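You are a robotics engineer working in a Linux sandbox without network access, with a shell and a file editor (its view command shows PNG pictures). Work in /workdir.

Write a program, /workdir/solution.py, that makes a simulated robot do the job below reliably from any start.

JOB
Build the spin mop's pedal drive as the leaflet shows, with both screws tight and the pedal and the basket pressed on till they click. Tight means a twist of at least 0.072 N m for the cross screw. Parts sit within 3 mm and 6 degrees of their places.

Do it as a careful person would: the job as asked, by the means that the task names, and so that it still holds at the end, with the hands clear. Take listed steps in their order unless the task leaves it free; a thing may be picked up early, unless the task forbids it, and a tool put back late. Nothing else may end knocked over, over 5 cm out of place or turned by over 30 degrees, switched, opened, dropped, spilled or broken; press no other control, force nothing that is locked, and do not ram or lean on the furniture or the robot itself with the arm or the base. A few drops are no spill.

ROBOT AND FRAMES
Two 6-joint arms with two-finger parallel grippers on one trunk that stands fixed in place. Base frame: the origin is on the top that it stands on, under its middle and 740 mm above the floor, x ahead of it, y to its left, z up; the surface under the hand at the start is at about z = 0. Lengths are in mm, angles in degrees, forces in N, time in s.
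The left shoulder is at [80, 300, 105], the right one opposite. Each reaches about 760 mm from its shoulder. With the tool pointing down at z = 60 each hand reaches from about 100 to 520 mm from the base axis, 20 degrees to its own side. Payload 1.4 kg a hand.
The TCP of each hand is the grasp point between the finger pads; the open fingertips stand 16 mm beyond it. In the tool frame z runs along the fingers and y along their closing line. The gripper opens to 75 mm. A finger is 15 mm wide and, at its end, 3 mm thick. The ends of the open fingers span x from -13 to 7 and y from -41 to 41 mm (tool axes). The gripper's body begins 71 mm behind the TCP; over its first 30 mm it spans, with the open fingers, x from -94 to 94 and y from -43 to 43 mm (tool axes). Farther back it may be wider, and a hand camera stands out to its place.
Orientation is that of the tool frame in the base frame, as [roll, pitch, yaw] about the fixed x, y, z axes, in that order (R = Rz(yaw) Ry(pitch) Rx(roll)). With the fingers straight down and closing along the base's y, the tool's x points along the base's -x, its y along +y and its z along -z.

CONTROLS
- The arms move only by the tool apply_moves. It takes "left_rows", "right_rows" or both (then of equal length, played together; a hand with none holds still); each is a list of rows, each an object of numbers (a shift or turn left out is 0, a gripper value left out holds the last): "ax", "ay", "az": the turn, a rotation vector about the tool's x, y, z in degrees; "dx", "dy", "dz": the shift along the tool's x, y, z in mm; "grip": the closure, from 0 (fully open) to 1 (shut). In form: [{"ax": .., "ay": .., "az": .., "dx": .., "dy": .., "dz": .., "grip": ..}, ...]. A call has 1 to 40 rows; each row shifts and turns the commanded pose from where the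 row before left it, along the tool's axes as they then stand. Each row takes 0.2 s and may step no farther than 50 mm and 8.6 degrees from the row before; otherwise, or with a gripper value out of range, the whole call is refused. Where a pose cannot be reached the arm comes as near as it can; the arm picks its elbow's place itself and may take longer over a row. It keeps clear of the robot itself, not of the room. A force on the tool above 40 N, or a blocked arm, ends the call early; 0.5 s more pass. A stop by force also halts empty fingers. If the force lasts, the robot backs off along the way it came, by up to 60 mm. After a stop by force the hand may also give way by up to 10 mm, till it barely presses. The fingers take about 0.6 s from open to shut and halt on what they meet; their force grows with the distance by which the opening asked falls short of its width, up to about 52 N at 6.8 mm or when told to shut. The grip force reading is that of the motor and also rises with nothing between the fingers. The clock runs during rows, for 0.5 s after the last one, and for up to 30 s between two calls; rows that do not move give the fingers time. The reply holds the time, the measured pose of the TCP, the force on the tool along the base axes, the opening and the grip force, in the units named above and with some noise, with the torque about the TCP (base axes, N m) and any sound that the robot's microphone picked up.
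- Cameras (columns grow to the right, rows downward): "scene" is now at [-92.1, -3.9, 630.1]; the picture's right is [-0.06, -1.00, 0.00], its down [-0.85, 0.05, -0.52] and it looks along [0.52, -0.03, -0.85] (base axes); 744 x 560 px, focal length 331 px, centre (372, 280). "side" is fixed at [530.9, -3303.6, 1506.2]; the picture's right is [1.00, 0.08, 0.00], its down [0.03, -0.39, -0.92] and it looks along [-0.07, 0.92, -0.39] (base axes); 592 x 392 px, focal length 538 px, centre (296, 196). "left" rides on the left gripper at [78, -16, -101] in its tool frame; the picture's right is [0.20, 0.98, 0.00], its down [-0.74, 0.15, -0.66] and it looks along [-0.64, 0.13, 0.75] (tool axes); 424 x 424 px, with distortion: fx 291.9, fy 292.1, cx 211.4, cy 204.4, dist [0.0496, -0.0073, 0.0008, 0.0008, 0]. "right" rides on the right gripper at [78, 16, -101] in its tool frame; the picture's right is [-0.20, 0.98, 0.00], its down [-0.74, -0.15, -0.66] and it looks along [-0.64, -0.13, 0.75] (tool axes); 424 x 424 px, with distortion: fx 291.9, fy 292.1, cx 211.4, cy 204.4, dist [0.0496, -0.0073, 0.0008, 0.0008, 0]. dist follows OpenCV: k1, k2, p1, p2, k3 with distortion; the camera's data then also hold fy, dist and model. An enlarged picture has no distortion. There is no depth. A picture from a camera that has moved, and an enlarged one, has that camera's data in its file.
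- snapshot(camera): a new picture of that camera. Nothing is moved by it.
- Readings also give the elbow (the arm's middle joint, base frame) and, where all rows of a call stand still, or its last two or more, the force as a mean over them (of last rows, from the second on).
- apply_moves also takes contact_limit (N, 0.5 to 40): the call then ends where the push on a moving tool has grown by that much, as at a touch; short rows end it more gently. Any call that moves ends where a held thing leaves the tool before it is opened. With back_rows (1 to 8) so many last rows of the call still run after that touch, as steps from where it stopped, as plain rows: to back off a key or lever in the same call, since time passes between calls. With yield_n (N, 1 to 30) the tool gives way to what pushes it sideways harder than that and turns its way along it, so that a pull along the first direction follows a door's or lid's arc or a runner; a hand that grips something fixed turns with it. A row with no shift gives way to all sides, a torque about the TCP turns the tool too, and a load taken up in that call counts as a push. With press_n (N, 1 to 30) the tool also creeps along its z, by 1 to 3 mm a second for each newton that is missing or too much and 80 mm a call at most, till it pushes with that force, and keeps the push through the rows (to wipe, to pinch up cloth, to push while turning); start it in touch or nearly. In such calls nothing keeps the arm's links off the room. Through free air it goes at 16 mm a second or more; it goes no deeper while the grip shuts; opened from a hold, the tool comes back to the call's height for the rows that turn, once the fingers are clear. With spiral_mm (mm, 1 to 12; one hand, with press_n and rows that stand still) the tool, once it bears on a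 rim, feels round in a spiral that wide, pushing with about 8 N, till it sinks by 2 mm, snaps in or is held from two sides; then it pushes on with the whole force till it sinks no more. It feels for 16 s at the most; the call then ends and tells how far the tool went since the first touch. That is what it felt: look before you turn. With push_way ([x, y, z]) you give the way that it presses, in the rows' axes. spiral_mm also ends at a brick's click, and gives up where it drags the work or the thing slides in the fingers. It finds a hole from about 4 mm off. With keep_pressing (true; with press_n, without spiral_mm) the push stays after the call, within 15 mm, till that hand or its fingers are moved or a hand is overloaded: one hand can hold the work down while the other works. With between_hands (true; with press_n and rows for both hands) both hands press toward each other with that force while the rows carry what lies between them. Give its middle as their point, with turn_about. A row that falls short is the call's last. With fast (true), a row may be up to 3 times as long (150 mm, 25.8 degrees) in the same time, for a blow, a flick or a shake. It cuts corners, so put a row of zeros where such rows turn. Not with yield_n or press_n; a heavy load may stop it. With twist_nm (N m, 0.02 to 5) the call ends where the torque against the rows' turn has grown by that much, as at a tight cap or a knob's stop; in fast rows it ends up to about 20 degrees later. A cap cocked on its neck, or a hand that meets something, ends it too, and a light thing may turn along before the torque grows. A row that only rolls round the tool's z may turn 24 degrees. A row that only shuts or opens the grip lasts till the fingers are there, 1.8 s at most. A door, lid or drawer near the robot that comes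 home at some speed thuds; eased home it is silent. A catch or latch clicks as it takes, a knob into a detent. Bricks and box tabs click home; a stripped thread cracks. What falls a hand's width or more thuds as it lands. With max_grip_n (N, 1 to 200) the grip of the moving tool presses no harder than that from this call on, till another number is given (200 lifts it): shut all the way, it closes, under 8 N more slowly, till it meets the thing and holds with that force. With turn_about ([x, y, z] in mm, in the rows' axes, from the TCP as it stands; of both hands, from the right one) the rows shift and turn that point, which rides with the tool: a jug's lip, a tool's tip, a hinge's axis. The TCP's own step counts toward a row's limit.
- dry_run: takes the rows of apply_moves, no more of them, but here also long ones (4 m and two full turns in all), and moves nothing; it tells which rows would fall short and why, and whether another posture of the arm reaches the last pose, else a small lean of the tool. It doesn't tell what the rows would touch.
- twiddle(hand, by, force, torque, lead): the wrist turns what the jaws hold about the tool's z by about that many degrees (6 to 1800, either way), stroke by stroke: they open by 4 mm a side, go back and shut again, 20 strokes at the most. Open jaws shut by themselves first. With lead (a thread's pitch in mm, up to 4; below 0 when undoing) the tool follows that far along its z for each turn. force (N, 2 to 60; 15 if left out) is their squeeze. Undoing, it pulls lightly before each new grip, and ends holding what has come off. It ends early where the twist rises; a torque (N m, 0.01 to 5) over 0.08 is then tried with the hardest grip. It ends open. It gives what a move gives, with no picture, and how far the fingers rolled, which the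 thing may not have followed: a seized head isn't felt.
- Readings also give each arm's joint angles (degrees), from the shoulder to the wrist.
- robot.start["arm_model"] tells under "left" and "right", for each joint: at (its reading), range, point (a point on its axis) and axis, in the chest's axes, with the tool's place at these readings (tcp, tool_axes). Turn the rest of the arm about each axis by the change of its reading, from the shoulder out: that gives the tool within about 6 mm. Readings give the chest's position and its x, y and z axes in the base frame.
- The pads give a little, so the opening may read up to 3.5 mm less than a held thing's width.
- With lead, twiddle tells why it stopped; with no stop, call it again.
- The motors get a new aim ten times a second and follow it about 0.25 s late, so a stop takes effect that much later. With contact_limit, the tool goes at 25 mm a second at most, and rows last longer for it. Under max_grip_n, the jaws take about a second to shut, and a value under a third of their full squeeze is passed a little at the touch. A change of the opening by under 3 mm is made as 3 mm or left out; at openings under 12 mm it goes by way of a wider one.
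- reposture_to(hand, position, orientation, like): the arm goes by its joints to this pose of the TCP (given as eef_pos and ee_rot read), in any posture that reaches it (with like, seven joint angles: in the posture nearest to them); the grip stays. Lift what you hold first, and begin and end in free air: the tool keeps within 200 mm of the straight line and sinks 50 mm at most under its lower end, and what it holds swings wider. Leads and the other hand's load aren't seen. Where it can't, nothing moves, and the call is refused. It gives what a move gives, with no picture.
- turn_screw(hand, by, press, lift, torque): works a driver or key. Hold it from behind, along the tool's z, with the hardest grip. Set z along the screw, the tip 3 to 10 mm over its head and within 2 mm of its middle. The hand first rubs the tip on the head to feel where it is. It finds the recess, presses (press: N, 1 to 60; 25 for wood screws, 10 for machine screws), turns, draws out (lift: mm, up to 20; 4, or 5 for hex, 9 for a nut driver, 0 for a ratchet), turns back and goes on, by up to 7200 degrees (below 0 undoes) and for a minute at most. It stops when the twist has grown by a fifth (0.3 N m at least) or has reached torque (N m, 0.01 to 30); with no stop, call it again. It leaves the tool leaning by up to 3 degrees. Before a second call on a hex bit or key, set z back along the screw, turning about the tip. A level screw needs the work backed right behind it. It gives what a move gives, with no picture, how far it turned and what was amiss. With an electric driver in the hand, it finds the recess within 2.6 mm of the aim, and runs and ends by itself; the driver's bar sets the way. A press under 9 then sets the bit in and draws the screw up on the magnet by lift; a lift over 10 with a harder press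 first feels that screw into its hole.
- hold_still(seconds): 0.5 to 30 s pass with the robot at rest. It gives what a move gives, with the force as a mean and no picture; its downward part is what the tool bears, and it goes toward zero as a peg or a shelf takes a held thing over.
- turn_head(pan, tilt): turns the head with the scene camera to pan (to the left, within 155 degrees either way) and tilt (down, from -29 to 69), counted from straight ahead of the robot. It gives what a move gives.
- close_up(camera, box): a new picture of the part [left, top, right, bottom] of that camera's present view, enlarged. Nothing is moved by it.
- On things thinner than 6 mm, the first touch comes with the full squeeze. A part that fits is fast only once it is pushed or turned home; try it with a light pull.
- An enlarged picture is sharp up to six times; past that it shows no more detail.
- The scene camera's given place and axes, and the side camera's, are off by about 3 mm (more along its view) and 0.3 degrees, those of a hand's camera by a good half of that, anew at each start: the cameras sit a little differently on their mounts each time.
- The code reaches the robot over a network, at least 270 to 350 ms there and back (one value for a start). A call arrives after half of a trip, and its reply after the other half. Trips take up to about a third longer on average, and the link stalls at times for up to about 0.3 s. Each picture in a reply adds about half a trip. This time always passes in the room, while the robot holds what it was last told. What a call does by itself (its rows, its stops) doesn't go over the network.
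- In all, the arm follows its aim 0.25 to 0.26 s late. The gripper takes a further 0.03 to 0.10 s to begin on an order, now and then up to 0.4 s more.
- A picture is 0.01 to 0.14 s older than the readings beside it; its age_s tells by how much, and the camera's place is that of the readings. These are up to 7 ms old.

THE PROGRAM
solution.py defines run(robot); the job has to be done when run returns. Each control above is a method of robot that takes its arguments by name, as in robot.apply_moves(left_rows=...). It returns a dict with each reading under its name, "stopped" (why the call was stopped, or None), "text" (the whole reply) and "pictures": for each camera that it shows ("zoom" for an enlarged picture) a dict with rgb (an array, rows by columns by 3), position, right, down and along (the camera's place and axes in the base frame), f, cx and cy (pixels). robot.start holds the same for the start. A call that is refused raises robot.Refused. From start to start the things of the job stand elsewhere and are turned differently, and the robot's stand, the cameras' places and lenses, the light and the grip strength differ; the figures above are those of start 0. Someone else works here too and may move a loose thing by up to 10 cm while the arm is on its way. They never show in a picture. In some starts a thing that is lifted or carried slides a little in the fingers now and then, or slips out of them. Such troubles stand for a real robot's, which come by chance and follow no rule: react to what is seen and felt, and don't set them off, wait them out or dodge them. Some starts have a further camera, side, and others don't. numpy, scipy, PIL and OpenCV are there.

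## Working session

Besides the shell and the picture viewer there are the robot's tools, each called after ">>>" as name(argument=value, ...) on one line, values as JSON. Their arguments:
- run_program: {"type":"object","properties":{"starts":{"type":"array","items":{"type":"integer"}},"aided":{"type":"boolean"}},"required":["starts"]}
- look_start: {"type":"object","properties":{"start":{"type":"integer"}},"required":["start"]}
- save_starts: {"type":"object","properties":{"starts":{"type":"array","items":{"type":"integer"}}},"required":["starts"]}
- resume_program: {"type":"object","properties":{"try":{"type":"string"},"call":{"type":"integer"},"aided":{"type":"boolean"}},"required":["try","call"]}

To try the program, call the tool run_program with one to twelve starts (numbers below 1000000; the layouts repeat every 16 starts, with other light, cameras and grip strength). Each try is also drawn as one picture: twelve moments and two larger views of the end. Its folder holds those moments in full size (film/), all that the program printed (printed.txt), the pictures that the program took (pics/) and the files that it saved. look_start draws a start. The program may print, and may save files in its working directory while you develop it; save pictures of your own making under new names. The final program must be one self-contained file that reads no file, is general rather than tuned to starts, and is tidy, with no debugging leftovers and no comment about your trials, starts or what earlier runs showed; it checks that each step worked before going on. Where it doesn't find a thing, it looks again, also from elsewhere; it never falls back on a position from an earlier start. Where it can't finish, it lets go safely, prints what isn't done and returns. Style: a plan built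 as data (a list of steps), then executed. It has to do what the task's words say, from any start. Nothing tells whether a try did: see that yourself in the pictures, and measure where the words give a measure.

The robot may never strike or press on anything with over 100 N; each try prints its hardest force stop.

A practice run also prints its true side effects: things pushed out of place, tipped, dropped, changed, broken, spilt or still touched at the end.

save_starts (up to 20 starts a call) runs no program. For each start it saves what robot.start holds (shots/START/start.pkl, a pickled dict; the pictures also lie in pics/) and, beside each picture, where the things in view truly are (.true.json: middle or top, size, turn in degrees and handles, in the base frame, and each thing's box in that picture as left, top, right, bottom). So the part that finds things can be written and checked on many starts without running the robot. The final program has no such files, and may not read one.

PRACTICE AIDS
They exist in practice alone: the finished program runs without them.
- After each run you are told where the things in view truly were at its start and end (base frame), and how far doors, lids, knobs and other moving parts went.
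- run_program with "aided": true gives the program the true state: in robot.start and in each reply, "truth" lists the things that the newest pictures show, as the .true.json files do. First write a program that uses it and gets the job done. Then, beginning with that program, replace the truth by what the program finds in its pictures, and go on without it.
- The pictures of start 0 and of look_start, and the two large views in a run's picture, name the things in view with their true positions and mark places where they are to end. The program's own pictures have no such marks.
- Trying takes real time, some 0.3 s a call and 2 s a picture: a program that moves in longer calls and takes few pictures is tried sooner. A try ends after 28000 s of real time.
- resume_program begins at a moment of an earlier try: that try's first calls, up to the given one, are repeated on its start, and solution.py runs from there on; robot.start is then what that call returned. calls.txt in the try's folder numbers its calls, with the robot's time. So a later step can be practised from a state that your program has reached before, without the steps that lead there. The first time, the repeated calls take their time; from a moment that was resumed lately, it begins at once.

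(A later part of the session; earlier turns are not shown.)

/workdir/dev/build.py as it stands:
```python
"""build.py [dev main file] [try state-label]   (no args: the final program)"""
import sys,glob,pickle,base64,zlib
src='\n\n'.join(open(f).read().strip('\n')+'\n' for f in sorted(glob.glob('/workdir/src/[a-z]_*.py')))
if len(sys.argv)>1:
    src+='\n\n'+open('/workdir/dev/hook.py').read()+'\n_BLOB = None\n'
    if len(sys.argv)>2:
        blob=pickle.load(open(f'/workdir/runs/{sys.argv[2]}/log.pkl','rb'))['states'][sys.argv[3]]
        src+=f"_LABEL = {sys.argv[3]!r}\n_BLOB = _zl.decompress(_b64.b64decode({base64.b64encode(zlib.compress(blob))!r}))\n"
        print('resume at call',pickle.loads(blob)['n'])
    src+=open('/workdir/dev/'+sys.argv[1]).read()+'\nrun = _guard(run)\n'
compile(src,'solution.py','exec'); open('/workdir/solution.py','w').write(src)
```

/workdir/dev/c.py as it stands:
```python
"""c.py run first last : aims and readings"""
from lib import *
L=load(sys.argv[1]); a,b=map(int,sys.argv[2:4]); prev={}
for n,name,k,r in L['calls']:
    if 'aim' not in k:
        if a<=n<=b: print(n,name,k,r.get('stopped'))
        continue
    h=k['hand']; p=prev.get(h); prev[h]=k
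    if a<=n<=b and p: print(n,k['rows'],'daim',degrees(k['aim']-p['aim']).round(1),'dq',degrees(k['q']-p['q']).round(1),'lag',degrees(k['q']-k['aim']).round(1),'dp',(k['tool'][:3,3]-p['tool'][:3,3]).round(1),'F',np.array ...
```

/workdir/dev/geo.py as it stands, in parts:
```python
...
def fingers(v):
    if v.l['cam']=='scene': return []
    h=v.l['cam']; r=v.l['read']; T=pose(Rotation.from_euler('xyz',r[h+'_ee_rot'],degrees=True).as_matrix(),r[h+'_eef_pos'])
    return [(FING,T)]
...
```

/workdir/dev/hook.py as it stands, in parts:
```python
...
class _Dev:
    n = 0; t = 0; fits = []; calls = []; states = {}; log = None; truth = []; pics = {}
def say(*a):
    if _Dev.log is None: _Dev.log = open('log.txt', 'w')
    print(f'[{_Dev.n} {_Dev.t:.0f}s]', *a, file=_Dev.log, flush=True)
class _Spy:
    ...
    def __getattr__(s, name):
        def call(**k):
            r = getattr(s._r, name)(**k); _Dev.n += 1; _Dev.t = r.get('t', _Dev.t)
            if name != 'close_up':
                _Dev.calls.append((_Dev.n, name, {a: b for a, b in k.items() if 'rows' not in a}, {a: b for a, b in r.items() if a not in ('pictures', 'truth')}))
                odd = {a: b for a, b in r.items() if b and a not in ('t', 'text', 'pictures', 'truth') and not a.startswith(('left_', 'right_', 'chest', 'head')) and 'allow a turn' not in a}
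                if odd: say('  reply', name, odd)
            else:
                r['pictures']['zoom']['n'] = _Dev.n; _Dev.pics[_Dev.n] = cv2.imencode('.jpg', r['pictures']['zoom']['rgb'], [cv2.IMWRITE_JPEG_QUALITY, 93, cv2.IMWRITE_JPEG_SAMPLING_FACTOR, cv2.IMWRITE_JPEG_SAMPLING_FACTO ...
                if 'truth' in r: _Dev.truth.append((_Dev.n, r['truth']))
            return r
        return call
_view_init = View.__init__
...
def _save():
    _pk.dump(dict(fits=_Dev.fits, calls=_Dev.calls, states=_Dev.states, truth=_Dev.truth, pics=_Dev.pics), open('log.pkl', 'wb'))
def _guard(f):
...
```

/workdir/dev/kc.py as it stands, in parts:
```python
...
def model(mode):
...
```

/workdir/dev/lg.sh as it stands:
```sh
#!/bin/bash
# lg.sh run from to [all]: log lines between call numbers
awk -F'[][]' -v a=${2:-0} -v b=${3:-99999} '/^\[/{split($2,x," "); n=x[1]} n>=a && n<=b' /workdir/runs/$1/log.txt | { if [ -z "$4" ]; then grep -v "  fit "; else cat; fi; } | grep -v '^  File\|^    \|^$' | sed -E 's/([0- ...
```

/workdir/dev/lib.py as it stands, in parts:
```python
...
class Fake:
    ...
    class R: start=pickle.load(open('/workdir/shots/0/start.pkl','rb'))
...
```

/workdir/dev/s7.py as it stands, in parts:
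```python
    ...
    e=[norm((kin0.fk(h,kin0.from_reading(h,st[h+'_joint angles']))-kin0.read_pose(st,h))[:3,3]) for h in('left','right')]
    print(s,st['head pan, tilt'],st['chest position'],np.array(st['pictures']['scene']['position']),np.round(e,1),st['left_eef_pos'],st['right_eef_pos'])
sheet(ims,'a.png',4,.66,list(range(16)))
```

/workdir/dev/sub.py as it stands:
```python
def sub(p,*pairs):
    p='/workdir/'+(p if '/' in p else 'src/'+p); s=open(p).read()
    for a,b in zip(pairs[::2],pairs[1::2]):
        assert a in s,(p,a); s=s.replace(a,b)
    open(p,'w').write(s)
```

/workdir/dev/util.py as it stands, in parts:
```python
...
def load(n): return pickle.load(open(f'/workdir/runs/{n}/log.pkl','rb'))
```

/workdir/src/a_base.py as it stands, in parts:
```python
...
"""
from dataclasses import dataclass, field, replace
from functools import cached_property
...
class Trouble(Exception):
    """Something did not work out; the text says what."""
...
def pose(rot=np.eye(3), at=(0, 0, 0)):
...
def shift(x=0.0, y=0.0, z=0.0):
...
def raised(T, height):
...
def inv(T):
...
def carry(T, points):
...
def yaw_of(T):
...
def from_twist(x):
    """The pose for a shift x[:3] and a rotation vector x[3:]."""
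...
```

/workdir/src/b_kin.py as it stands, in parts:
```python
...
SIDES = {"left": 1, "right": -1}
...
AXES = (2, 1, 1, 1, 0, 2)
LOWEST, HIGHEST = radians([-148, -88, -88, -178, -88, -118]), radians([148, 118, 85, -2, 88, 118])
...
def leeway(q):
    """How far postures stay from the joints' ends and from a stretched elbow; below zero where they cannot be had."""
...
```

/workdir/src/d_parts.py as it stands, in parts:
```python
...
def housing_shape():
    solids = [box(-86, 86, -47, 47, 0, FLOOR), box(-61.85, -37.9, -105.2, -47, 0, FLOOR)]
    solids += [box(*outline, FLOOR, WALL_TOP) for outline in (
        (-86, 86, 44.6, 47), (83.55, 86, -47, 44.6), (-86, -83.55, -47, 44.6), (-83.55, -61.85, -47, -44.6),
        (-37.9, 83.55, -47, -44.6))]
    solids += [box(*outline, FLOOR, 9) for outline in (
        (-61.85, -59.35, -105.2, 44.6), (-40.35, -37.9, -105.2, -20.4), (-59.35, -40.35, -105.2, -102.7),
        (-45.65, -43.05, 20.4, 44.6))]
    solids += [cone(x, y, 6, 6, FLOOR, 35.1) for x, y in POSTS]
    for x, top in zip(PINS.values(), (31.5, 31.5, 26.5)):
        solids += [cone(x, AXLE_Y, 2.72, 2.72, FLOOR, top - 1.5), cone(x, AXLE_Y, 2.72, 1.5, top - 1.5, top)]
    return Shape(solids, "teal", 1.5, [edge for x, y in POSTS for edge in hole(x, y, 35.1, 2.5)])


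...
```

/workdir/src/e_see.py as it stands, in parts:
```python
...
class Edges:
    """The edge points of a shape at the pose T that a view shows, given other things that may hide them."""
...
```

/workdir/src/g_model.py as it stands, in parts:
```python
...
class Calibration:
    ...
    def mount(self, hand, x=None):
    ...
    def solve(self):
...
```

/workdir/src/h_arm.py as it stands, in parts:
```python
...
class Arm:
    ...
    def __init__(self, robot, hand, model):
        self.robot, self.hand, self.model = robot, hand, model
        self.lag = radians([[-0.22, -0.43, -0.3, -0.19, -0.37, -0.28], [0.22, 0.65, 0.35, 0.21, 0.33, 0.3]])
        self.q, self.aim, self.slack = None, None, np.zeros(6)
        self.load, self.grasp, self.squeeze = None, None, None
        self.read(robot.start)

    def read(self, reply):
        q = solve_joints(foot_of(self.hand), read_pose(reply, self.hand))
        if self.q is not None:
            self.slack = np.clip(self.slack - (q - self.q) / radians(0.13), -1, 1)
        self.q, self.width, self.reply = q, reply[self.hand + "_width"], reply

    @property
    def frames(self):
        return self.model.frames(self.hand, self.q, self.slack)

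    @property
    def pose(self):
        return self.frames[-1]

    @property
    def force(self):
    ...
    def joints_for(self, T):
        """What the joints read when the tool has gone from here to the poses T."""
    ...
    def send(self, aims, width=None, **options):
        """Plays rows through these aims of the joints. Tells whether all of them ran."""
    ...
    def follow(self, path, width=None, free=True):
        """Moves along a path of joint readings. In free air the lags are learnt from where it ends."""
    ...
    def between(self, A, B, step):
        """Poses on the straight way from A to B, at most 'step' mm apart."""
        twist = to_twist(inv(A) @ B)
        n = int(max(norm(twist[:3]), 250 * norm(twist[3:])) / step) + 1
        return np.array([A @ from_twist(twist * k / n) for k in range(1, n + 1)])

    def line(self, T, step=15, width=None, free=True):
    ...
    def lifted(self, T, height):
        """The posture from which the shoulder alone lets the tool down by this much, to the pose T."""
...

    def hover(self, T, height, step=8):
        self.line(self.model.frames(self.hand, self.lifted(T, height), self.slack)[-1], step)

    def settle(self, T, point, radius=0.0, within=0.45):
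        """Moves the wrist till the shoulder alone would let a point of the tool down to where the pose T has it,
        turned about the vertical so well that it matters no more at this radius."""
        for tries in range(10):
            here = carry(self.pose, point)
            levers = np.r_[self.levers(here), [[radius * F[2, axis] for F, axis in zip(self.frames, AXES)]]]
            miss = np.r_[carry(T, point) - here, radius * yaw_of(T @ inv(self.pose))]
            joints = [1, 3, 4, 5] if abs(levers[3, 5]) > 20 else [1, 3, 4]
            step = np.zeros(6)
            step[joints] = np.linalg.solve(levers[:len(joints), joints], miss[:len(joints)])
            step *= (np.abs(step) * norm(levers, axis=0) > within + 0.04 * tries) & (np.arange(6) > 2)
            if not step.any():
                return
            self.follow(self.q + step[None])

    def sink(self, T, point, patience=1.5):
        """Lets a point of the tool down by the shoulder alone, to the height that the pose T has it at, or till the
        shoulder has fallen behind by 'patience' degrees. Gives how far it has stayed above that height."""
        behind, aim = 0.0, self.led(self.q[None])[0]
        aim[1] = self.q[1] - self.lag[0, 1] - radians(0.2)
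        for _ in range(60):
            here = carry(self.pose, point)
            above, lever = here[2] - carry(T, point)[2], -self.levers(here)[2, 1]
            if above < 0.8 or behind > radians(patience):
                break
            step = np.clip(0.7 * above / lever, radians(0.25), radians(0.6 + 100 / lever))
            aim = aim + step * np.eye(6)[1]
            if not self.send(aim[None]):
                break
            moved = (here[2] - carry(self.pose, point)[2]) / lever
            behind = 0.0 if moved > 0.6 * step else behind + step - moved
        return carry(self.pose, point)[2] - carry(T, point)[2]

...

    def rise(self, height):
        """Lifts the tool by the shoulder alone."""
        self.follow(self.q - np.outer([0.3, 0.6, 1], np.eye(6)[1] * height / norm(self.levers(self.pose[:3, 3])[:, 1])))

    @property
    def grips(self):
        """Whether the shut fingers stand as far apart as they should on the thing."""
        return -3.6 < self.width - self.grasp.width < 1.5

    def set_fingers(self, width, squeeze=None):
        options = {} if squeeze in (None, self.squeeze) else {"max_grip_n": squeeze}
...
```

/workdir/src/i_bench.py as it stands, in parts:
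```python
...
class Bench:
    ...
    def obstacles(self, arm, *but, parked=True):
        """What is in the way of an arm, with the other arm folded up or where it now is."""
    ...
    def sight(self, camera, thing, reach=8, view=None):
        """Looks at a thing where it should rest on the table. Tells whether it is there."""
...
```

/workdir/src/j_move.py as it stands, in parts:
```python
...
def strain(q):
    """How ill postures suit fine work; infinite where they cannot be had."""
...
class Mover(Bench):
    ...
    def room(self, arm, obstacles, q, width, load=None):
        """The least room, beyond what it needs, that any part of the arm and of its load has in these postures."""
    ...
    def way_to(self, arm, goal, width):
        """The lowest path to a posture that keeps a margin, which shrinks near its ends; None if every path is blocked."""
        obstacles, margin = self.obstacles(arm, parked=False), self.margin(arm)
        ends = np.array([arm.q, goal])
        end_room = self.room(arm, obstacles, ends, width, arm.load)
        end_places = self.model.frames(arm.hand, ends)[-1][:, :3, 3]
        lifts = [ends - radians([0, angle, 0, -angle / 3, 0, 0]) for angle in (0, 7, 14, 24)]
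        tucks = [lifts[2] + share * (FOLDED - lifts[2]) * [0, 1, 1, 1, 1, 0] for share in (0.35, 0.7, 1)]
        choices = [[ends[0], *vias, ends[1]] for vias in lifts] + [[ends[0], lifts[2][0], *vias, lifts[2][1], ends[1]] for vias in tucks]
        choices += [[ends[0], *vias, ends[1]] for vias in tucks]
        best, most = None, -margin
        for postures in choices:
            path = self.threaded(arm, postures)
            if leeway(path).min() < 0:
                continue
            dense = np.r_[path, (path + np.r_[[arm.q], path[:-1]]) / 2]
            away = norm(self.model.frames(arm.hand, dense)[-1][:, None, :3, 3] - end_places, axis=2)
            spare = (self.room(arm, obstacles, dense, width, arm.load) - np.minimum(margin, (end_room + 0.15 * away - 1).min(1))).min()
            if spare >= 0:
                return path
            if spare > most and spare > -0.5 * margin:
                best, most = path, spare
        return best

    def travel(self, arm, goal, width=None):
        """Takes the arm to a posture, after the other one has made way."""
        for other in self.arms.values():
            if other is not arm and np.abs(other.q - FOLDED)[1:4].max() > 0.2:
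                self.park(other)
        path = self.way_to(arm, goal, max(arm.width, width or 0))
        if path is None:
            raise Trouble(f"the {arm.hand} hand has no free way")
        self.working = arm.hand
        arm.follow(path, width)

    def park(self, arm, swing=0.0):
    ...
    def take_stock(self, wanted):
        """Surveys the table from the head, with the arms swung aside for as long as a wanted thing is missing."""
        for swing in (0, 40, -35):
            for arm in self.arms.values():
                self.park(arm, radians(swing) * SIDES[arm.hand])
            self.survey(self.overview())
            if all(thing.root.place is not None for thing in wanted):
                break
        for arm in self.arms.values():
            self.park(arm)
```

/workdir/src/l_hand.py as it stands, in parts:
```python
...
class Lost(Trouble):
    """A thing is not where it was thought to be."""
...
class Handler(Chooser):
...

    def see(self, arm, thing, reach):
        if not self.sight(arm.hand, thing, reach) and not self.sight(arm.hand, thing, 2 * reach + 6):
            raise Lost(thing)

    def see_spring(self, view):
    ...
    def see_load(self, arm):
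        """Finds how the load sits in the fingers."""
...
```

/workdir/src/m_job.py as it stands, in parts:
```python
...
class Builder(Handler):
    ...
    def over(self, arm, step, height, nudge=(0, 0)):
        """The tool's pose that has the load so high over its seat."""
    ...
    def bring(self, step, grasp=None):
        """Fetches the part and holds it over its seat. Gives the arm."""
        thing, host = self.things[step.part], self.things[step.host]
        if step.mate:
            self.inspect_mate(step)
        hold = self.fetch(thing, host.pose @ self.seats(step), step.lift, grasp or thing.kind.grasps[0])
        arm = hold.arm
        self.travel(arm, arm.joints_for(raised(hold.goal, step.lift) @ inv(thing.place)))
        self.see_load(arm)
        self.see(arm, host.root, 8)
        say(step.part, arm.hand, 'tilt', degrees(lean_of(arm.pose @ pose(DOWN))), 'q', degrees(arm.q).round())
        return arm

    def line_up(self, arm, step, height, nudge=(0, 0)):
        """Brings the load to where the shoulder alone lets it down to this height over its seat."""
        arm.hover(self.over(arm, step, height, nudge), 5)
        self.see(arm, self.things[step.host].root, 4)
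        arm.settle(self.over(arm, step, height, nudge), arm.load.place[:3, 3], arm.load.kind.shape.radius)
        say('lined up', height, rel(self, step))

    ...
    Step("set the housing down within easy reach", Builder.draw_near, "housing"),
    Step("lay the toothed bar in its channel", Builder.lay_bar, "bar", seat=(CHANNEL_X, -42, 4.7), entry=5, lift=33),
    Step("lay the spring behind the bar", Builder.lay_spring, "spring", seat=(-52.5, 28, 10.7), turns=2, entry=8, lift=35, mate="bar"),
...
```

```bash
cd /workdir && python - <<'E'
import sys; sys.path.insert(0,'dev')
from sub import sub
s=open('src/h_arm.py').read()
a=s.index('    def settle('); b=s.index('    def sink(')
s=s[:a]+'''    def settle(self, T, point, radius=0.0, within=0.4):
        """Moves the wrist till the shoulder alone would let a point of the tool down to where the pose T has it,
        turned about the vertical so well that it matters no more at this radius.
        Small steps would only make a joint stick and jump, so one that is off backs away and creeps up anew."""
        for tries in range(14):
            here = carry(self.pose, point)
            levers = np.r_[self.levers(here), [[radius * F[2, axis] for F, axis in zip(self.frames, AXES)]]]
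            miss = np.r_[carry(T, point) - here, radius * yaw_of(T @ inv(self.pose))]
            joints = [1, 3, 4, 5] if abs(levers[3, 5]) > 20 else [1, 3, 4]
            step = np.zeros(6)
            step[joints] = np.linalg.solve(levers[:len(joints), joints], miss[:len(joints)])
            off = (np.abs(step) * norm(levers, axis=0) > within + 0.03 * tries) & (np.arange(6) > 2)
            if not off.any():
                break
            side = (levers[2] > 0).astype(int), np.arange(6)
            aim = np.where(off, self.q + step - self.creep[side], self.aim)
            self.send(aim + np.outer([1, 1, 0.7, 0.45, 0.25, 0.1, 0], radians(1.2) * off * (2 * side[0] - 1)))
            self.creep[side] += 0.4 * off * np.clip(self.q - aim - self.creep[side], -0.01, 0.01)
        say('settled after', tries)

'''+s[b:]
a=s.index('    def rise('); b=s.index('    @property\n    def grips')
s=s[:a]+'''    def rise(self, height):
        """Lifts the tool by the shoulder alone."""
        goal = self.pose[2, 3] + height
        for _ in range(4):
            angle = (goal - self.pose[2, 3]) / norm(self.levers(self.pose[:3, 3])[:, 1])
            self.follow(self.q - np.outer([0.4, 0.8, 1], np.eye(6)[1] * angle))
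            if self.pose[2, 3] > goal - 1.5:
                return

'''+s[b:]
open('src/h_arm.py','w').write(s)
sub('h_arm.py',"        self.q, self.aim, self.slack = None, None, np.zeros(6)\n","        self.q, self.aim, self.slack, self.creep = None, None, np.zeros(6), self.lag.copy()\n",
"""    def hover(self, T, height, step=8):
        self.line(self.model.frames(self.hand, self.lifted(T, height), self.slack)[-1], step)
""","""    def hover(self, T, height, step=8):
        \"\"\"Goes to where the shoulder alone lets the tool down to the pose T, by about this height.\"\"\"
        self.line(self.model.frames(self.hand, self.lifted(T, height), self.slack)[-1], step)
        if self.pose[2, 3] < T[2, 3] + height - 3:
            self.rise(T[2, 3] + height - self.pose[2, 3])
""",
"""        n = int(max(norm(twist[:3]), 250 * norm(twist[3:])) / step) + 1
        return np.array([A @ from_twist(twist * k / n) for k in range(1, n + 1)])
""","""        n = int(max(norm(twist[:3]), 250 * norm(twist[3:])) / step) + 1
        return np.array([A @ from_twist(twist * k / n) for k in [*range(1, n), n - 0.4, n - 0.1, n]])
""", "Poses on the straight way from A to B, at most 'step' mm apart.", "Poses on the straight way from A to B, at most 'step' mm apart and closer at the end.")
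sub('d_parts.py',"(-83.55, -61.85, -47, -44.6),\n        (-37.9, 83.55, -47, -44.6))]","(-83.55, -59.35, -47, -44.6),\n        (-40.35, 83.55, -47, -44.6))]")
sub('m_job.py',"entry=5, lift=33","entry=7.5, lift=33","arm.hover(self.over(arm, step, height, nudge), 5)","arm.hover(self.over(arm, step, height, nudge), 6)",
"""        self.travel(arm, arm.joints_for(raised(hold.goal, step.lift) @ inv(thing.place)))
        self.see_load(arm)
        self.see(arm, host.root, 8)
""","""        seat = inv(host.pose) @ hold.goal
        self.travel(arm, self.peephole(arm, host.root, raised(hold.goal, step.lift) @ inv(thing.place)))
        self.see_load(arm)
        self.see(arm, host.root, 8)
        if norm(thing.pose[:2, 3] - hold.goal[:2, 3]) > 20:
            arm.line(raised(host.pose @ seat, step.lift) @ inv(thing.place))
""")
sub('l_hand.py',"""    def see(self, arm, thing, reach):
        if not self.sight(arm.hand, thing, reach) and not self.sight(arm.hand, thing, 2 * reach + 6):
            raise Lost(thing)
""","""    def in_sight(self, arm, thing, tool):
        \"\"\"The share of the thing's edges that the hand's camera would have in sight with the tool at this pose.\"\"\"
        lens = self.lenses[arm.hand]
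        lens.pose = tool @ self.model.mount(arm.hand)
        others = [(fingers(arm.width), tool)] + ([(arm.load.kind.shape, tool @ arm.load.place)] if arm.load else [])
        return Edges(lens, thing.kind.shape, thing.pose, others, 100).share

    def peephole(self, arm, thing, tool):
        \"\"\"A posture near this pose of the tool from which the camera sees the thing past the load.\"\"\"
        angles = np.arange(12) * pi / 6
        tools = np.concatenate([[tool]] + [shift(far * cos(angles), far * sin(angles), 4) @ tool for far in (40, 65, 90)])
        q = arm.joints_for(tools)
        if self.in_sight(arm, thing, tool) > 0.25:
            return q[0]
        can = np.flatnonzero(np.isfinite(strain(q)))
        can = can[self.room(arm, self.obstacles(arm), q[can], arm.width, arm.load) > 6] if len(can) else can
        return q[max(can, default=0, key=lambda k: min(self.in_sight(arm, thing, tools[k]), 0.4) - norm(tools[k] - tool) / 600)]

    def see(self, arm, thing, reach):
        \"\"\"Looks at a thing on the table, unless the fingers or their load hide it.\"\"\"
        if self.in_sight(arm, thing, arm.pose) > 0.2 and not any(self.sight(arm.hand, thing, far) for far in (reach, 2 * reach + 6)):
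            raise Lost(thing)
""")
sub('j_move.py',"""        best, most = None, -margin
        for postures in choices:
""","""        vias = (lifts[2] + self.dice.uniform(0, 1, (40, 1, 1)) * (tucks[2] - lifts[2]) + self.dice.normal(0, 0.25, (40, 1, 6))).clip(LOWEST, HIGHEST)
        choices += [[ends[0], lifts[1][0], 0.7 * a + 0.3 * b, 0.3 * a + 0.7 * b, lifts[1][1], ends[1]] for a, b in vias]
        best, most = None, -np.inf
        for postures in choices:
""","""            spare = (self.room(arm, obstacles, dense, width, arm.load) - np.minimum(margin, (end_room + 0.15 * away - 1).min(1))).min()
""","""            room = self.room(arm, obstacles, dense, width, arm.load)
            spare = (room - np.minimum(margin, (end_room + 0.15 * away - 1).min(1))).min()
""","if spare > most and spare > -0.5 * margin:","if spare > most and (room > np.minimum(margin / 3, (end_room + 0.03 * away - 3).min(1))).all():",
"""            for arm in self.arms.values():
                self.park(arm, radians(swing) * SIDES[arm.hand])
""","""            for arm in self.arms.values():
                with suppress(Trouble):
                    self.park(arm, radians(swing) * SIDES[arm.hand])
""",
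"""        for other in self.arms.values():
            if other is not arm""","""        if leeway(goal) < 0:
            raise Trouble(f"the {arm.hand} hand cannot reach that far")
        for other in self.arms.values():
            if other is not arm""")
sub('a_base.py',"from dataclasses","from contextlib import suppress\nfrom dataclasses")
sub('dev/hook.py',"                if 'truth' in r: _Dev.truth.append((_Dev.n, r['truth']))\n","                if 'truth' in r: _Dev.truth.append((_Dev.n, r['truth']))\n                _Dev.reads[_Dev.n] = dict({a: b for a, b in r.items() if a not in ('pictures', 'truth')}, cam={a: b for a, b in r['pictures']['zoom'].items() if a != 'rgb'})\n","pics = {}","pics = {}; reads = {}","pics=_Dev.pics)","pics=_Dev.pics, reads=_Dev.reads)")
E
python dev/build.py m3.py
```

```text
(no output)
```

>>> run_program(starts=[16,22,23,30], aided=true)

```text
start 16: the program ran to its end; ended at 93 s after 80 calls; force stops 0; side effects: none; picture: runs/024_start16/film.png
truly, at the start (base frame, mm): gear housing middle [406.0, -62.0, 18.0], turned -104.0 degrees; toothed bar middle [83.0, 128.0, 10.0], turned 140.0 degrees; return spring middle [401.0, 127.0, 12.0], turned 106.0 degrees; yellow gear middle [336.0, -227.0, 15.0], turned -73.0 degrees; red spindle middle [394.0, -335.0, 32.0], turned -108.0 degrees; white gear middle [275.0, 192.0, 15.0], turned 54.0 degrees; gear cover middle [410.0, 322.0, 19.0], turned 103.0 degrees; spin basket middle [543.0, -256.0, 31.0], turned 88.0 degrees; pedal middle [361.0, -454.0, 8.0], turned -17.0 degrees; screw block middle [249.0, -336.0, 6.0], turned -90.0 degrees; spring rest middle [401.0, 126.0, 5.0], turned -74.0 degrees; leaflet middle [615.0, 150.0, 133.0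], turned -90.0 degrees; cross screwdriver middle [200.0, -60.0, 15.0], turned -121.0 degrees
truly, at the end (base frame, mm): gear housing middle [406.0, -62.0, 18.0], turned -104.0 degrees; toothed bar middle [83.0, 128.0, 10.0], turned 140.0 degrees; return spring middle [401.0, 127.0, 12.0], turned 106.0 degrees; yellow gear middle [336.0, -227.0, 15.0], turned -73.0 degrees; red spindle middle [394.0, -335.0, 32.0], turned -108.0 degrees; white gear middle [275.0, 192.0, 15.0], turned 54.0 degrees; gear cover middle [410.0, 322.0, 19.0], turned 103.0 degrees; spin basket middle [543.0, -256.0, 31.0], turned 88.0 degrees; cross screwdriver middle [200.0, -60.0, 15.0], turned -121.0 degrees; spring rest middle [401.0, 126.0, 5.0], turned -74.0 degrees; screw block middle [249.0, -336.0, 6.0], turned -90.0 degrees; leaflet middle [615.0, 150.0, 133.0], turned -90.0 degrees
<run_path>.Trouble: the right hand has no free way

start 22: the program ran to its end; ended at 764 s after 513 calls; force stops 0; side effects: wj md screw0 is still touched; picture: runs/024_start22/film.png
truly, at the start (base frame, mm): gear housing middle [352.0, -212.0, 18.0], turned -111.0 degrees; toothed bar middle [316.0, -6.0, 10.0], turned 42.0 degrees; return spring middle [421.0, -4.0, 12.0], turned 79.0 degrees; yellow gear middle [70.0, -436.0, 15.0], turned 136.0 degrees; red spindle middle [584.0, -381.0, 32.0], turned -43.0 degrees; white gear middle [160.0, 74.0, 15.0], turned 80.0 degrees; gear cover middle [370.0, 179.0, 19.0], turned 86.0 degrees; spin basket middle [341.0, -558.0, 31.0], turned -66.0 degrees; pedal middle [599.0, -289.0, 8.0], turned 104.0 degrees; screw block middle [220.0, -473.0, 6.0], turned -90.0 degrees; cross screwdriver middle [176.0,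 -185.0, 15.0], turned -74.0 degrees; spring rest middle [421.0, -5.0, 5.0], turned -101.0 degrees; leaflet middle [589.0, 11.0, 133.0], turned -90.0 degrees
truly, at the end (base frame, mm): gear housing middle [338.0, -201.0, 18.0], turned 0.0 degrees; toothed bar middle [289.0, -215.0, 15.0], turned 0.0 degrees; yellow gear middle [355.0, -170.0, 20.0], turned -15.0 degrees; red spindle middle [399.0, -170.0, 37.0], turned -3.0 degrees; white gear middle [307.0, -169.0, 20.0], turned 31.0 degrees; gear cover middle [339.0, -171.0, 32.0], turned 0.0 degrees; cross screw middle [263.0, -144.0, 55.0], turned -68.0 degrees; spin basket middle [341.0, -558.0, 31.0], turned -66.0 degrees; pedal middle [599.0, -289.0, 8.0], turned 104.0 degrees; cross screwdriver middle [176.0, -185.0, 15.0], turned -74.0 degrees; spring rest middle [421.0, -4.0, 5.0], turned -101.0 degrees; screw block middle [220.0, -473.0, 6.0], turned -90.0 degrees; leaflet middle [589.0, 11.0, 133.0], turned -90.0 degrees
<run_path>.Trouble: the screw 1 does not go into its place

start 23: the program ran to its end; ended at 620 s after 434 calls; force stops 0; side effects: none; picture: runs/024_start23/film.png
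truly, at the start (base frame, mm): gear housing middle [406.0, -89.0, 18.0], turned 114.0 degrees; toothed bar middle [137.0, 98.0, 10.0], turned -109.0 degrees; return spring middle [458.0, 86.0, 12.0], turned 121.0 degrees; yellow gear middle [142.0, 6.0, 15.0], turned 127.0 degrees; red spindle middle [202.0, -227.0, 32.0], turned -136.0 degrees; white gear middle [335.0, 225.0, 15.0], turned 175.0 degrees; gear cover middle [280.0, 353.0, 19.0], turned 19.0 degrees; cross screw middle [361.0, -447.0, 3.0], turned -90.0 degrees; spin basket middle [369.0, -341.0, 31.0], turned -95.0 degrees; pedal middle [589.0, -246.0, 8.0], turned 121.0 degrees; screw block middle [258.0, -324.0, 6.0], turned -90.0 degrees; spring rest middle [459.0, 85.0, 5.0], turned -59.0 degrees; leaflet middle [625.0, 162.0, 133.0], turned -90.0 degrees; cross screwdriver middle [238.0, -59.0, 15.0], turned -90.0 degrees
truly, at the end (base frame, mm): gear housing middle [302.0, 58.0, 18.0], turned -90.0 degrees; toothed bar middle [286.0, 108.0, 15.0], turned -90.0 degrees; yellow gear middle [333.0, 41.0, 20.0], turned 105.0 degrees; red spindle middle [333.0, -1.0, 37.0], turned 0.0 degrees; white gear middle [333.0, 89.0, 20.0], turned 136.0 degrees; gear cover middle [330.0, 59.0, 32.0], turned -90.0 degrees; cross screw middle [361.0, -447.0, 3.0], turned -90.0 degrees; cross screw middle [277.0, -67.0, 3.0], turned 34.0 degrees; spin basket middle [369.0, -341.0, 31.0], turned -95.0 degrees; pedal middle [589.0, -246.0, 8.0], turned 121.0 degrees; spring rest middle [458.0, 87.0, 5.0], turned -59.0 degrees; cross screwdriver middle [238.0, -59.0, 15.0], turned -90.0 degrees; screw block middle [258.0, -324.0, 6.0], turned -90.0 degrees; leaflet middle [625.0, 162.0, 133.0], turned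 -90.0 degrees
<run_path>.Lost: the housing is not where it was seen

start 30: the program ran to its end; ended at 190 s after 129 calls; force stops 0; side effects: none; picture: runs/024_start30/film.png
truly, at the start (base frame, mm): gear housing middle [354.0, 35.0, 18.0], turned 3.0 degrees; toothed bar middle [229.0, 306.0, 10.0], turned -112.0 degrees; return spring middle [304.0, 192.0, 12.0], turned 79.0 degrees; yellow gear middle [209.0, -7.0, 15.0], turned -106.0 degrees; red spindle middle [513.0, -169.0, 32.0], turned 100.0 degrees; white gear middle [243.0, 481.0, 15.0], turned 66.0 degrees; gear cover middle [382.0, 422.0, 19.0], turned -86.0 degrees; spin basket middle [373.0, -177.0, 31.0], turned 86.0 degrees; pedal middle [103.0, -150.0, 8.0], turned 93.0 degrees; spring rest middle [304.0, 191.0, 5.0], turned -101.0 degrees; leaflet middle [569.0, 382.0, 133.0], turned -90.0 degrees; screw block middle [243.0, -142.0, 6.0], turned -88.0 degrees; cross screwdriver middle [177.0, 150.0, 15.0], turned -80.0 degrees
truly, at the end (base frame, mm): gear housing middle [354.0, 35.0, 18.0], turned 3.0 degrees; toothed bar middle [229.0, 306.0, 10.0], turned -112.0 degrees; return spring middle [304.0, 192.0, 12.0], turned 79.0 degrees; yellow gear middle [209.0, -7.0, 15.0], turned -106.0 degrees; red spindle middle [513.0, -169.0, 32.0], turned 100.0 degrees; white gear middle [243.0, 481.0, 15.0], turned 66.0 degrees; gear cover middle [382.0, 422.0, 19.0], turned -86.0 degrees; spin basket middle [373.0, -177.0, 31.0], turned 86.0 degrees; pedal middle [103.0, -150.0, 8.0], turned 93.0 degrees; spring rest middle [304.0, 191.0, 5.0], turned -101.0 degrees; screw block middle [243.0, -142.0, 6.0], turned -88.0 degrees; cross screwdriver middle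 [177.0, 150.0, 15.0], turned -80.0 degrees; leaflet middle [569.0, 382.0, 133.0], turned -90.0 degrees
ValueError: all the input arrays must have same number of dimensions, but the array at index 0 has 1 dimension(s) and the array at index 1 has 3 dimension(s)
```

```bash
cd /workdir && dev/lg.sh 024_start22 100 | cut -c1-130; echo; dev/lg.sh 024_start23 400 9999 all| cut -c1-130; tail -22 runs/024_start30/log.txt | grep -v '^    '; tail -25 runs/024_start16/log.txt | grep -v '^    '
```

```text
[105 138s] === STATE 1 bar
[105 138s] bar direct 4.56 relay inf
[109 144s] settled after 0
[113 149s] pick short -2.07 miss [-0.03 2.7 2.1 ]
[114 150s] closed 16.4
[119 156s] bar right tilt 8.09 q [ 19. -2. 31. -28. 10. 66.]
[123 164s] settled after 2
[123 164s] lined up 7.5 [ 2.6 0.7 15.3 -0.2 -2.2 0.3]
[129 170s] sunk 2.0 [-1.3 -0.2 4.4 -1.4 0.9 0.4] [-2. -1.8 4.6]
[136 178s] confirm True [ 0.5 -3.1 0.1 0.1 0.2 -0.1]
[136 178s] === STATE 2 spring
[138 178s] spring direct 6.91 relay inf
[154 209s] spring 0.65 [ 1.37 -0.22 11.05] -46.11
[157 213s] spring 0.65 [ 1.39 -0.43 11.15] -61.85
[159 219s] settled after 2
[163 223s] pick short -1.02 miss [-0.12 0.31 1.1 ]
[164 225s] closed 10.5
[169 231s] spring left tilt 14.44 q [-63. 54. -50. -16. -6. -27.]
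[183 261s] settled after 12
[183 261s] lined up 8 [ 0.9 -0.4 16.8 -1.2 0.5 0.7]
[193 271s] sunk -1 [ 0.6 1. -0. 0.7 1.5 0.8] [ 0.9 -4. 6.1]
[201 280s] confirm True [ 0.8 0.7 -0. -0. 0. -0.4]
[201 280s] === STATE 3 yellow gear
[201 280s] yellow gear direct 2.08 relay inf
[209 302s] settled after 3
[215 308s] pick short -0.47 miss [ 2.78 -0.77 0.87]
[216 310s] closed 14.4
[221 321s] yellow gear right tilt 7.86 q [ 35. 16. 5. -19. -5. 67.]
[229 338s] settled after 6
[229 338s] lined up 27 [-0.4 0.4 29.5 1.5 0.1 -0.5]
[233 342s] sunk 21 [-0.7 -0.2 21.2 0.4 0.9 -0.6] [-0.3 -0.9 2.6]
[240 350s] sunk -3 [-2.6 -0.3 -0.4 -1.5 0.7 0.5] [-3.2 -2. 3.9]
[248 359s] confirm True [-0.4 -0.1 -0.1 0. -0.1 0.7]
[248 359s] === STATE 4 spindle
[250 359s] spindle direct 1.97 relay inf
[258 381s] settled after 4
[261 384s] pick short -1.53 miss [2.32 0.31 0.64]
[262 386s] closed 12.1
[267 393s] spindle right tilt 23.12 q [ 20. 7. 14. -43. 6. 4.]
[272 403s] settled after 3
[272 403s] lined up 22 [ 0.4 -0.9 24.2 0.2 -0.8 0.1]
[277 408s] sunk 16 [-0.6 -0.2 19.1 1.2 -0. -0.1] [-3.7 -2.6 6.1]
[296 444s] settled after 13
[296 444s] lined up 22 [ 0.5 -1.2 29.4 -1.9 0.2 -0.1]
[299 447s] sunk 16 [-1. 1.1 16.2 -0.1 1.5 -0.2] [-1.7 -0.8 0. ]
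[306 456s] sunk -3 [-1. 1. -0.5 1. 0.5 0.1] [-4.1 -1.4 4.5]
[312 462s] confirm True [-0.4 0.8 0. -0. -0.1 -0. ]
[312 462s] === STATE 5 white gear
[315 465s] white gear direct 1.26 relay inf
[321 477s] settled after 2
[325 481s] pick short 0.06 miss [ 0.33 0.74 -0.17]
[326 483s] closed 14.8
[331 488s] white gear right tilt 14.53 q [ 26. -4. 25. -36. 1. -10.]
[336 498s] settled after 3
[336 498s] lined up 27 [ 1.1 1.9 35.8 1.7 -1. -0. ]
[341 503s] sunk 21 [-0.1 -1.6 21.8 -1.1 0.5 -0.1] [-1.5 -1.1 -0.8]
[347 511s] sunk -3 [-1.1 -1.1 -0.3 -1.7 0.6 0.2] [-3. -3. 6.9]
[353 517s] confirm True [-0.4 -0.3 -0. 0. -0. 0.2]
[353 517s] === STATE 6 cover
[353 517s] cover direct 2.92 relay inf
[365 542s] settled after 6
[368 546s] pick short -0.88 miss [1.06 0.18 0.38]
[369 547s] closed 15.2
[374 557s] cover right tilt 30.05 q [ 30. -11. 26. -40. -14. -30.]
[382 574s] settled after 7
[382 574s] lined up 33 [ 0.9 1.1 39.5 1.7 -1. -0.2]
[387 579s] sunk 27 [-2.5 -0.6 26.2 0.4 1.5 -0.3] [-3. -1.1 -1.4]
[393 591s] settled after 3
[393 591s] lined up 3 [ 1.8 0.7 10.3 0.7 -1.6 0. ]
[401 599s] sunk -1.5 [ 1.4 1.4 0.2 -0.3 0.1 0.3] [-2. -1.2 2.4]
[408 605s] confirm True [ 2. 1.4 0.3 -0.1 0. 0.1]
[408 605s] === STATE 7 screw 1
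[408 605s] screw 1 direct 11.31 relay 14.96
[415 620s] settled after 2
[420 625s] pick short 0.75 miss [-1.99 -0.02 -1.82]
[421 627s] closed 7.4
[427 637s] screw 1 right tilt 51.94 q [ 13. -20. 46. -47. 50. 59.]
[439 662s] settled after 10
[439 662s] lined up 8 [-0.5 -0.7 10.3 0.1 -0.3 2.9]
[442 665s] sunk 3 [ 0.9 0.6 7.2 1.6 -0.4 3.2] [0.3 0. 5. ]
[449 676s] settled after 3
[449 676s] lined up 8 [ 0.8 -2.4 16.3 -1.4 -1.3 -0.4]
[454 681s] sunk 3 [ 1.2 0.6 6.6 1.6 -1. -0.4] [-2.7 0.8 3.9]
[464 697s] settled after 5
[464 697s] lined up 8 [ 0.1 -2.5 13.3 -0.8 -0.8 3.7]
[469 702s] sunk 3 [ 2.3 -1.6 6.3 1.5 -1.1 4.1] [-2.1 0.1 3.6]
[484 730s] settled after 10
[484 730s] lined up 8 [ 0. -2.1 16.6 -2. -1.3 -0.6]
[489 735s] sunk 3 [ 1.6 0.1 6.6 1.6 -1.4 -0. ] [-1.1 -0.6 3.7]
[496 745s] settled after 2
[496 745s] lined up 8 [ 0.8 -2. 13.6 -2.5 -0.4 0.2]
[500 749s] sunk 3 [ 2.1 -0.2 7.1 0.4 -0.9 0.2] [-4.4 2. 2.8]
[507 758s] settled after 2
[507 758s] lined up 8 [-1. -1.7 15.4 -1.9 -1. 0.4]
[511 762s] sunk 3 [ 0. 0.7 7.1 1. -1.5 0.4] [-1.2 -0.2 3.9]
[513 763s] Traceback (most recent call last):
<run_path>.Trouble: the screw 1 does not go into its place
[513 763s] cpu 50.51

[409 588s] settled after 9
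[409 588s] lined up 33 [ 0.2 0.1 36.3 0.6 -1.1 0.1]
[413 592s] sunk 27 [-0.5 -1.8 26. -0.9 -0. 0.2] [ 0.6 0.3 -0.5]
[415 595s] fit left cover (held) 1.00/0.95 sh0.46 d [ 1. -0. 3.5] r [ 0.2 1.4 -0.1]
[419 604s] settled after 3
[419 604s] lined up 3 [ 0.5 0.5 7.3 0.6 -1.1 -0. ]
[428 613s] sunk -1.5 [-0. 0.3 -0. -0.4 -0.5 0.2] [-4.1 1.8 4.8]
[433 619s] fit left housing 0.00/0.00 sh0.00 d [0. 0. 0.] r [0. 0. 0.]
[434 619s] fit left housing 0.00/0.00 sh0.00 d [0. 0. 0.] r [0. 0. 0.]
[434 619s] Traceback (most recent call last):
<run_path>.Lost: the housing is not where it was seen
[434 619s] cpu 46.79
[118 165s]   fit scene pedal 0.99/0.84 sh1.00 d [ 1.  -0.9 -3.5] r [-0.  -0.7 -0. ]
[119 165s]   fit scene block 0.98/0.73 sh1.00 d [-0.1  0.1  0.3] r [0.1 0.3 0. ]
[120 165s]   fit scene screw 1 0.83/0.84 sh1.00 d [ 1.8 -1.5 -3.4] r [-1.   0.3 -0.5]
[124 165s]   fit scene screw 2 0.60/0.51 sh1.00 d [ 3.   3.8 -0. ] r [-0.2 -0.  29.2]
[125 165s]   fit scene screw 2 0.65/0.52 sh1.00 d [-2.3  0.3 -0.3] r [ -0.2  -0.2 -18.2]
[126 165s]   fit scene screw 2 0.64/0.56 sh1.00 d [ 3.6  2.3 -0.1] r [-0.2 -0.  28.8]
[128 165s]   fit scene screw 2 0.76/0.65 sh0.45 d [-2.1 -1.8  0.2] r [  0.1   0.5 142.3]
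[129 190s] Traceback (most recent call last):
  File "solution.py", line 2146, in run
  File "solution.py", line 2161, in run
  File "solution.py", line 1900, in draw_near
ValueError: all the input arrays must have same number of dimensions, but the array at index 0 has 1 dimension(s) and the array at index 1 has 3 dimension(s)

[129 190s] cpu 102.995743172
[77 85s]   fit right screwdriver 0.65/0.66 sh0.44 d [  9.6 -10.8  -0.6] r [-1.4  0.2  0. ]
[77 85s]   fit right screwdriver 0.63/0.67 sh0.44 d [-0.1  0.  -0.1] r [-0.7 -0.3  0.4]
[77 85s]   fit right rest 0.84/0.88 sh0.61 d [ 1.5  1.9 -1. ] r [ 0.6 -0.9 -0.7]
[80 92s]   fit right housing 0.87/0.90 sh0.91 d [ 0.2  0.6 -0.1] r [ 0.1 -0.5 -0. ]
[80 92s] Traceback (most recent call last):
  File "solution.py", line 2146, in run
  File "solution.py", line 2161, in run
  File "solution.py", line 1908, in draw_near
  File "solution.py", line 1765, in pick
  File "solution.py", line 1754, in reach_for
  File "solution.py", line 1510, in travel
<run_path>.Trouble: the right hand has no free way

[80 92s] cpu 25.988257221999998
```

```bash
cd /workdir/dev && python c.py 024_start22 204 215 | cut -c1-175; python c.py 024_start22 279 299 | cut -c1-175; python - <<'E'
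from lib import *
L=load('024_start22'); R=L['reads']; C={n:r for n,_,k,r in L['calls']}
print(list(R[min(R)].keys())); print(R[206 if 206 in R else 205]['cam'])
d=[]
for n in sorted(R):
    if n-1 in C and 'right_eef_pos' in R[n]: d.append(np.r_[R[n]['t']-C[n-1]['t'],np.subtract(R[n]['right_eef_pos'],C[n-1]['right_eef_pos'])])
d=np.array(d); print(len(d)); 
if len(d): print(np.percentile(np.abs(d),[50,90,99,100],axis=0))
E
```

```text
205 6 daim [ 1.1 -6.1  7.3 -9.2 -0.3  0.2] dq [ 1.  -5.5  7.3 -8.4 -0.1  0.2] lag [-0.5  0.1 -0.4  0.6 -0.2  0.5] dp [  2.5  -1.  -20.6] F [-1. -3.  1.] w 26.1
207 7 daim [0.  0.  0.  0.2 0.  0. ] dq [-0.1 -0.4  0.2  0.3  0.1 -0. ] lag [-0.6 -0.3 -0.2  0.8 -0.1  0.4] dp [0.4 2.7 0.2] F [-0.  0.  0.] w 26.1
208 7 daim [ 0.   0.   0.  -0.4  0.   0. ] dq [ 0.3  0.2 -0.  -0.7  0.1 -0.1] lag [-0.3 -0.  -0.2  0.4 -0.   0.4] dp [ 0.7 -3.4 -1. ] F [ 0.  1. -0.] w 26.1
209 7 daim [ 0.   0.   0.   0.  -0.7  0. ] dq [ 0.1 -0.2  0.  -0.  -0.5 -0.1] lag [-0.2 -0.2 -0.2  0.4  0.2  0.3] dp [-0.6 -0.2  0.1] F [-1. -2. -0.] w 26.1
210 1 daim [0.  1.6 0.  0.  0.  0. ] dq [-0.1  1.2 -0.   0.1  0.1  0.1] lag [-0.4 -0.6 -0.2  0.5  0.3  0.3] dp [ 0.2  1.7 -2.5] F [-1. -2.  1.] w 26.1
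211 1 daim [0.  1.4 0.  0.  0.  0. ] dq [-0.3  1.2  0.   0.1  0.1  0.1] lag [-0.6 -0.7 -0.2  0.6  0.3  0.4] dp [-0.2  1.7 -2.7] F [ 0.  0. -0.] w 26.1
212 1 daim [0.  1.4 0.  0.  0.  0. ] dq [ 0.3  1.4 -0.1  0.1 -0.2 -0.3] lag [-0.3 -0.8 -0.3  0.7  0.1  0.1] dp [-0.2  1.3 -2.5] F [-1.  0.  0.] w 26.1
213 1 daim [0.  1.4 0.  0.  0.  0. ] dq [-0.3  1.2  0.   0.1  0.1  0.1] lag [-0.6 -1.  -0.3  0.9  0.2  0.3] dp [ 0.1  1.9 -2.5] F [ 1. -1.  1.] w 26.1
214 1 daim [0.  1.2 0.  0.  0.  0. ] dq [ 0.2  1.1 -0.  -0.1 -0.   0. ] lag [-0.4 -1.1 -0.3  0.8  0.2  0.3] dp [-0.1  0.8 -2.4] F [-1.  0.  1.] w 26.1
215 1 daim [0.  0.4 0.  0.  0.  0. ] dq [-0.1  0.9  0.   0.   0.   0.1] lag [-0.5 -0.6 -0.3  0.9  0.2  0.3] dp [ 0.1  1.4 -1.8] F [0. 1. 1.] w 26.1
279 3 daim [ 0.  -0.1  0.   0.   0.   0. ] dq [-0.2 -0.6  0.3 -0.3 -0.   0.1] lag [ 0.1  0.7 -0.6  0.6  0.1 -0.3] dp [-0.2  0.3  2. ] F [5. 2. 1.] w 12.1
281 3 daim [ 1.7 -0.9  0.3 -0.3 -1.7 -0.6] dq [ 1.5 -0.5  0.1 -0.4 -1.4 -0.3] lag [-0.   1.1 -0.8  0.5  0.4 -0.1] dp [-0.4  4.1  2.4] F [4. 0. 0.] w 12.1
283 7 daim [ 0.   0.   0.   1.1 -0.7  0. ] dq [ 0.2 -0.4  0.4  0.5 -0.7 -0. ] lag [ 0.2  0.7 -0.4 -0.1  0.3 -0.1] dp [-3.4 -2.1 -0.2] F [ 2.  0. -1.] w 12.1
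284 7 daim [ 0.   0.   0.  -0.5 -0.4  0. ] dq [-0.1 -0.1  0.2 -0.4 -0.6 -0. ] lag [ 0.1  0.6 -0.2 -0.   0.1 -0.1] dp [ 1.5 -1.1  0. ] F [5. 1. 1.] w 12.1
285 7 daim [ 0.   0.   0.  -0.2  0.   0. ] dq [ 0.1  0.  -0.  -0.3 -0.2 -0. ] lag [ 0.2  0.6 -0.2 -0.1 -0.  -0.1] dp [1.5 0.2 0.4] F [-0. -1. -1.] w 12.1
286 7 daim [0.  0.  0.  0.  0.5 0. ] dq [-0.1  0.  -0.   0.1 -0.1 -0. ] lag [ 0.2  0.6 -0.2 -0.  -0.7 -0.2] dp [-0.3 -0.3 -0.1] F [ 2.  0. -0.] w 12.1
287 7 daim [0.  0.  0.  0.  0.1 0. ] dq [ 0.  -0.  -0.   0.   0.1 -0. ] lag [ 0.2  0.6 -0.2  0.  -0.7 -0.2] dp [-0.1  0.1  0.1] F [ 2.  0. -0.] w 12.1
288 7 daim [0.  0.  0.  0.  0.1 0. ] dq [-0.1 -0.   0.1  0.1  0.2  0.1] lag [ 0.1  0.5 -0.2  0.1 -0.6 -0.1] dp [-0.9  0.2 -0.3] F [ 3.  1. -1.] w 12.1
289 7 daim [ 0.  0.  0. -0.  0.  0.] dq [-0.1 -0.   0.3 -0.6  0.1  0. ] lag [ 0.1  0.5  0.1 -0.5 -0.4 -0.1] dp [ 1.2  1.  -0.7] F [2. 0. 1.] w 12.1
290 7 daim [ 0.   0.   0.  -0.1  0.   0. ] dq [ 0.1 -0.2 -0.   0.4  0.1  0. ] lag [ 0.1  0.4  0.1 -0.  -0.3 -0.1] dp [-1.5 -0.5  0.8] F [-1. -0. -2.] w 12.1
291 7 daim [ 0.   0.   0.  -0.1  0.   0. ] dq [ 0.1 -0.   0.  -0.5 -0.1  0. ] lag [ 0.2  0.3  0.1 -0.4 -0.4 -0. ] dp [2.  0.5 0.6] F [ 0. -0. -0.] w 12.1
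292 7 daim [0.  0.  0.  0.1 0.  0. ] dq [ 0.  -0.  -0.2  0.6  0.2  0. ] lag [ 0.2  0.3 -0.1  0.1 -0.2 -0. ] dp [-1.7 -0.2  0.7] F [2. 1. 0.] w 12.1
293 7 daim [0.  0.  0.  0.1 0.1 0. ] dq [ 0.1 -0.   0.  -0.4 -0.4 -0.2] lag [ 0.3  0.3 -0.1 -0.3 -0.7 -0.2] dp [1.3 0.4 0.2] F [4. 1. 1.] w 12.1
294 7 daim [0.  0.  0.  0.1 0.  0. ] dq [-0.2  0.   0.1  0.4  0.2 -0. ] lag [ 0.2  0.3  0.   0.  -0.5 -0.3] dp [-2.3 -0.3 -1.1] F [-1. -0. -0.] w 12.1
295 7 daim [ 0.   0.   0.  -0.2 -0.2  0. ] dq [-0.   0.  -0.  -0.6 -0.1 -0. ] lag [ 0.2  0.3  0.  -0.4 -0.4 -0.3] dp [2.5 0.9 0.7] F [ 1.  0. -1.] w 12.1
296 7 daim [ 0.   0.   0.   0.1 -0.1  0. ] dq [ 0.1 -0.   0.   0.3 -0.4  0. ] lag [ 0.2  0.3  0.  -0.2 -0.6 -0.2] dp [-1.  -1.6 -0.4] F [-1. -1. -1.] w 12.1
297 1 daim [0.  1.5 0.  0.  0.  0. ] dq [-0.   1.1 -0.2  0.2  0.2  0. ] lag [ 0.2 -0.1 -0.2 -0.1 -0.4 -0.2] dp [-0.2  0.3 -5.3] F [-0.  0.  0.] w 12.1
298 1 daim [0.  0.9 0.  0.  0.  0. ] dq [ 0.1  0.5  0.2 -0.2 -0.1 -0.1] lag [ 0.3 -0.5  0.  -0.3 -0.5 -0.3] dp [-0.2 -0.3 -4.2] F [-1. -1.  1.] w 12.1
299 1 daim [0.  0.4 0.  0.  0.  0. ] dq [ 0.   0.7 -0.1  0.1  0.  -0.1] lag [ 0.3 -0.2 -0.1 -0.2 -0.4 -0.4] dp [-0.4 -0.1 -3.5] F [-2. -1.  0.] w 12.1
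['stopped', 'text', '2.00 times; it has an f, cx and cy of its own', 'cam']
{'position': array([ 108.8, -380.3,  161.2]), 'right': array([ 0.88, -0.48,  0.04]), 'down': array([-0.4 , -0.68,  0.62]), 'along': array([-0.27, -0.56, -0.78]), 'f': 777.3, 'cx': 229.2, 'cy': 406.1, 'age_s': 0.025, 'n': 206}
0
```

```bash
cd /workdir/dev && ./lg.sh 024_start22 420 450 all | cut -c1-140; python v.py 024_start22 423 426 427 429 r429 513
```

```text
[420 625s] pick short 0.75 miss [-1.99 -0.02 -1.82]
[421 627s] closed 7.4
[423 629s] fit right screw 1 (held) 0.44/0.53 sh0.89 d [ 3.8 -2.4 1.2] r [ 0.7 -0.4 -3.3]
[424 629s] fit right screw 1 (held) 0.68/0.72 sh0.84 d [ 2.8 -0.4 3. ] r [-4. -1.6 -3.1]
[426 637s] fit right screw 1 (held) 0.65/0.67 sh0.85 d [-0.2 -0.3 0.4] r [1.8 1. 0.1]
[427 637s] fit right cover 0.94/0.90 sh0.30 d [-0. -1.5 -0.1] r [-0.1 0.2 0.3]
[427 637s] screw 1 right tilt 51.94 q [ 13. -20. 46. -47. 50. 59.]
[429 640s] fit right cover 0.91/0.80 sh0.41 d [-4.1 -7.6 1.8] r [-0.6 -0.9 -3.5]
[439 662s] settled after 10
[439 662s] lined up 8 [-0.5 -0.7 10.3 0.1 -0.3 2.9]
[442 665s] sunk 3 [ 0.9 0.6 7.2 1.6 -0.4 3.2] [0.3 0. 5. ]
[444 667s] fit right screw 1 (held) 0.67/0.67 sh0.87 d [-1.1 -0.3 2.1] r [0.5 2.3 1.5]
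[446 669s] fit right cover 0.88/0.64 sh0.42 d [0.6 1.7 0.7] r [ 0.1 -0.4 0.2]
[449 676s] settled after 3
[449 676s] lined up 8 [ 0.8 -2.4 16.3 -1.4 -1.3 -0.4]
```

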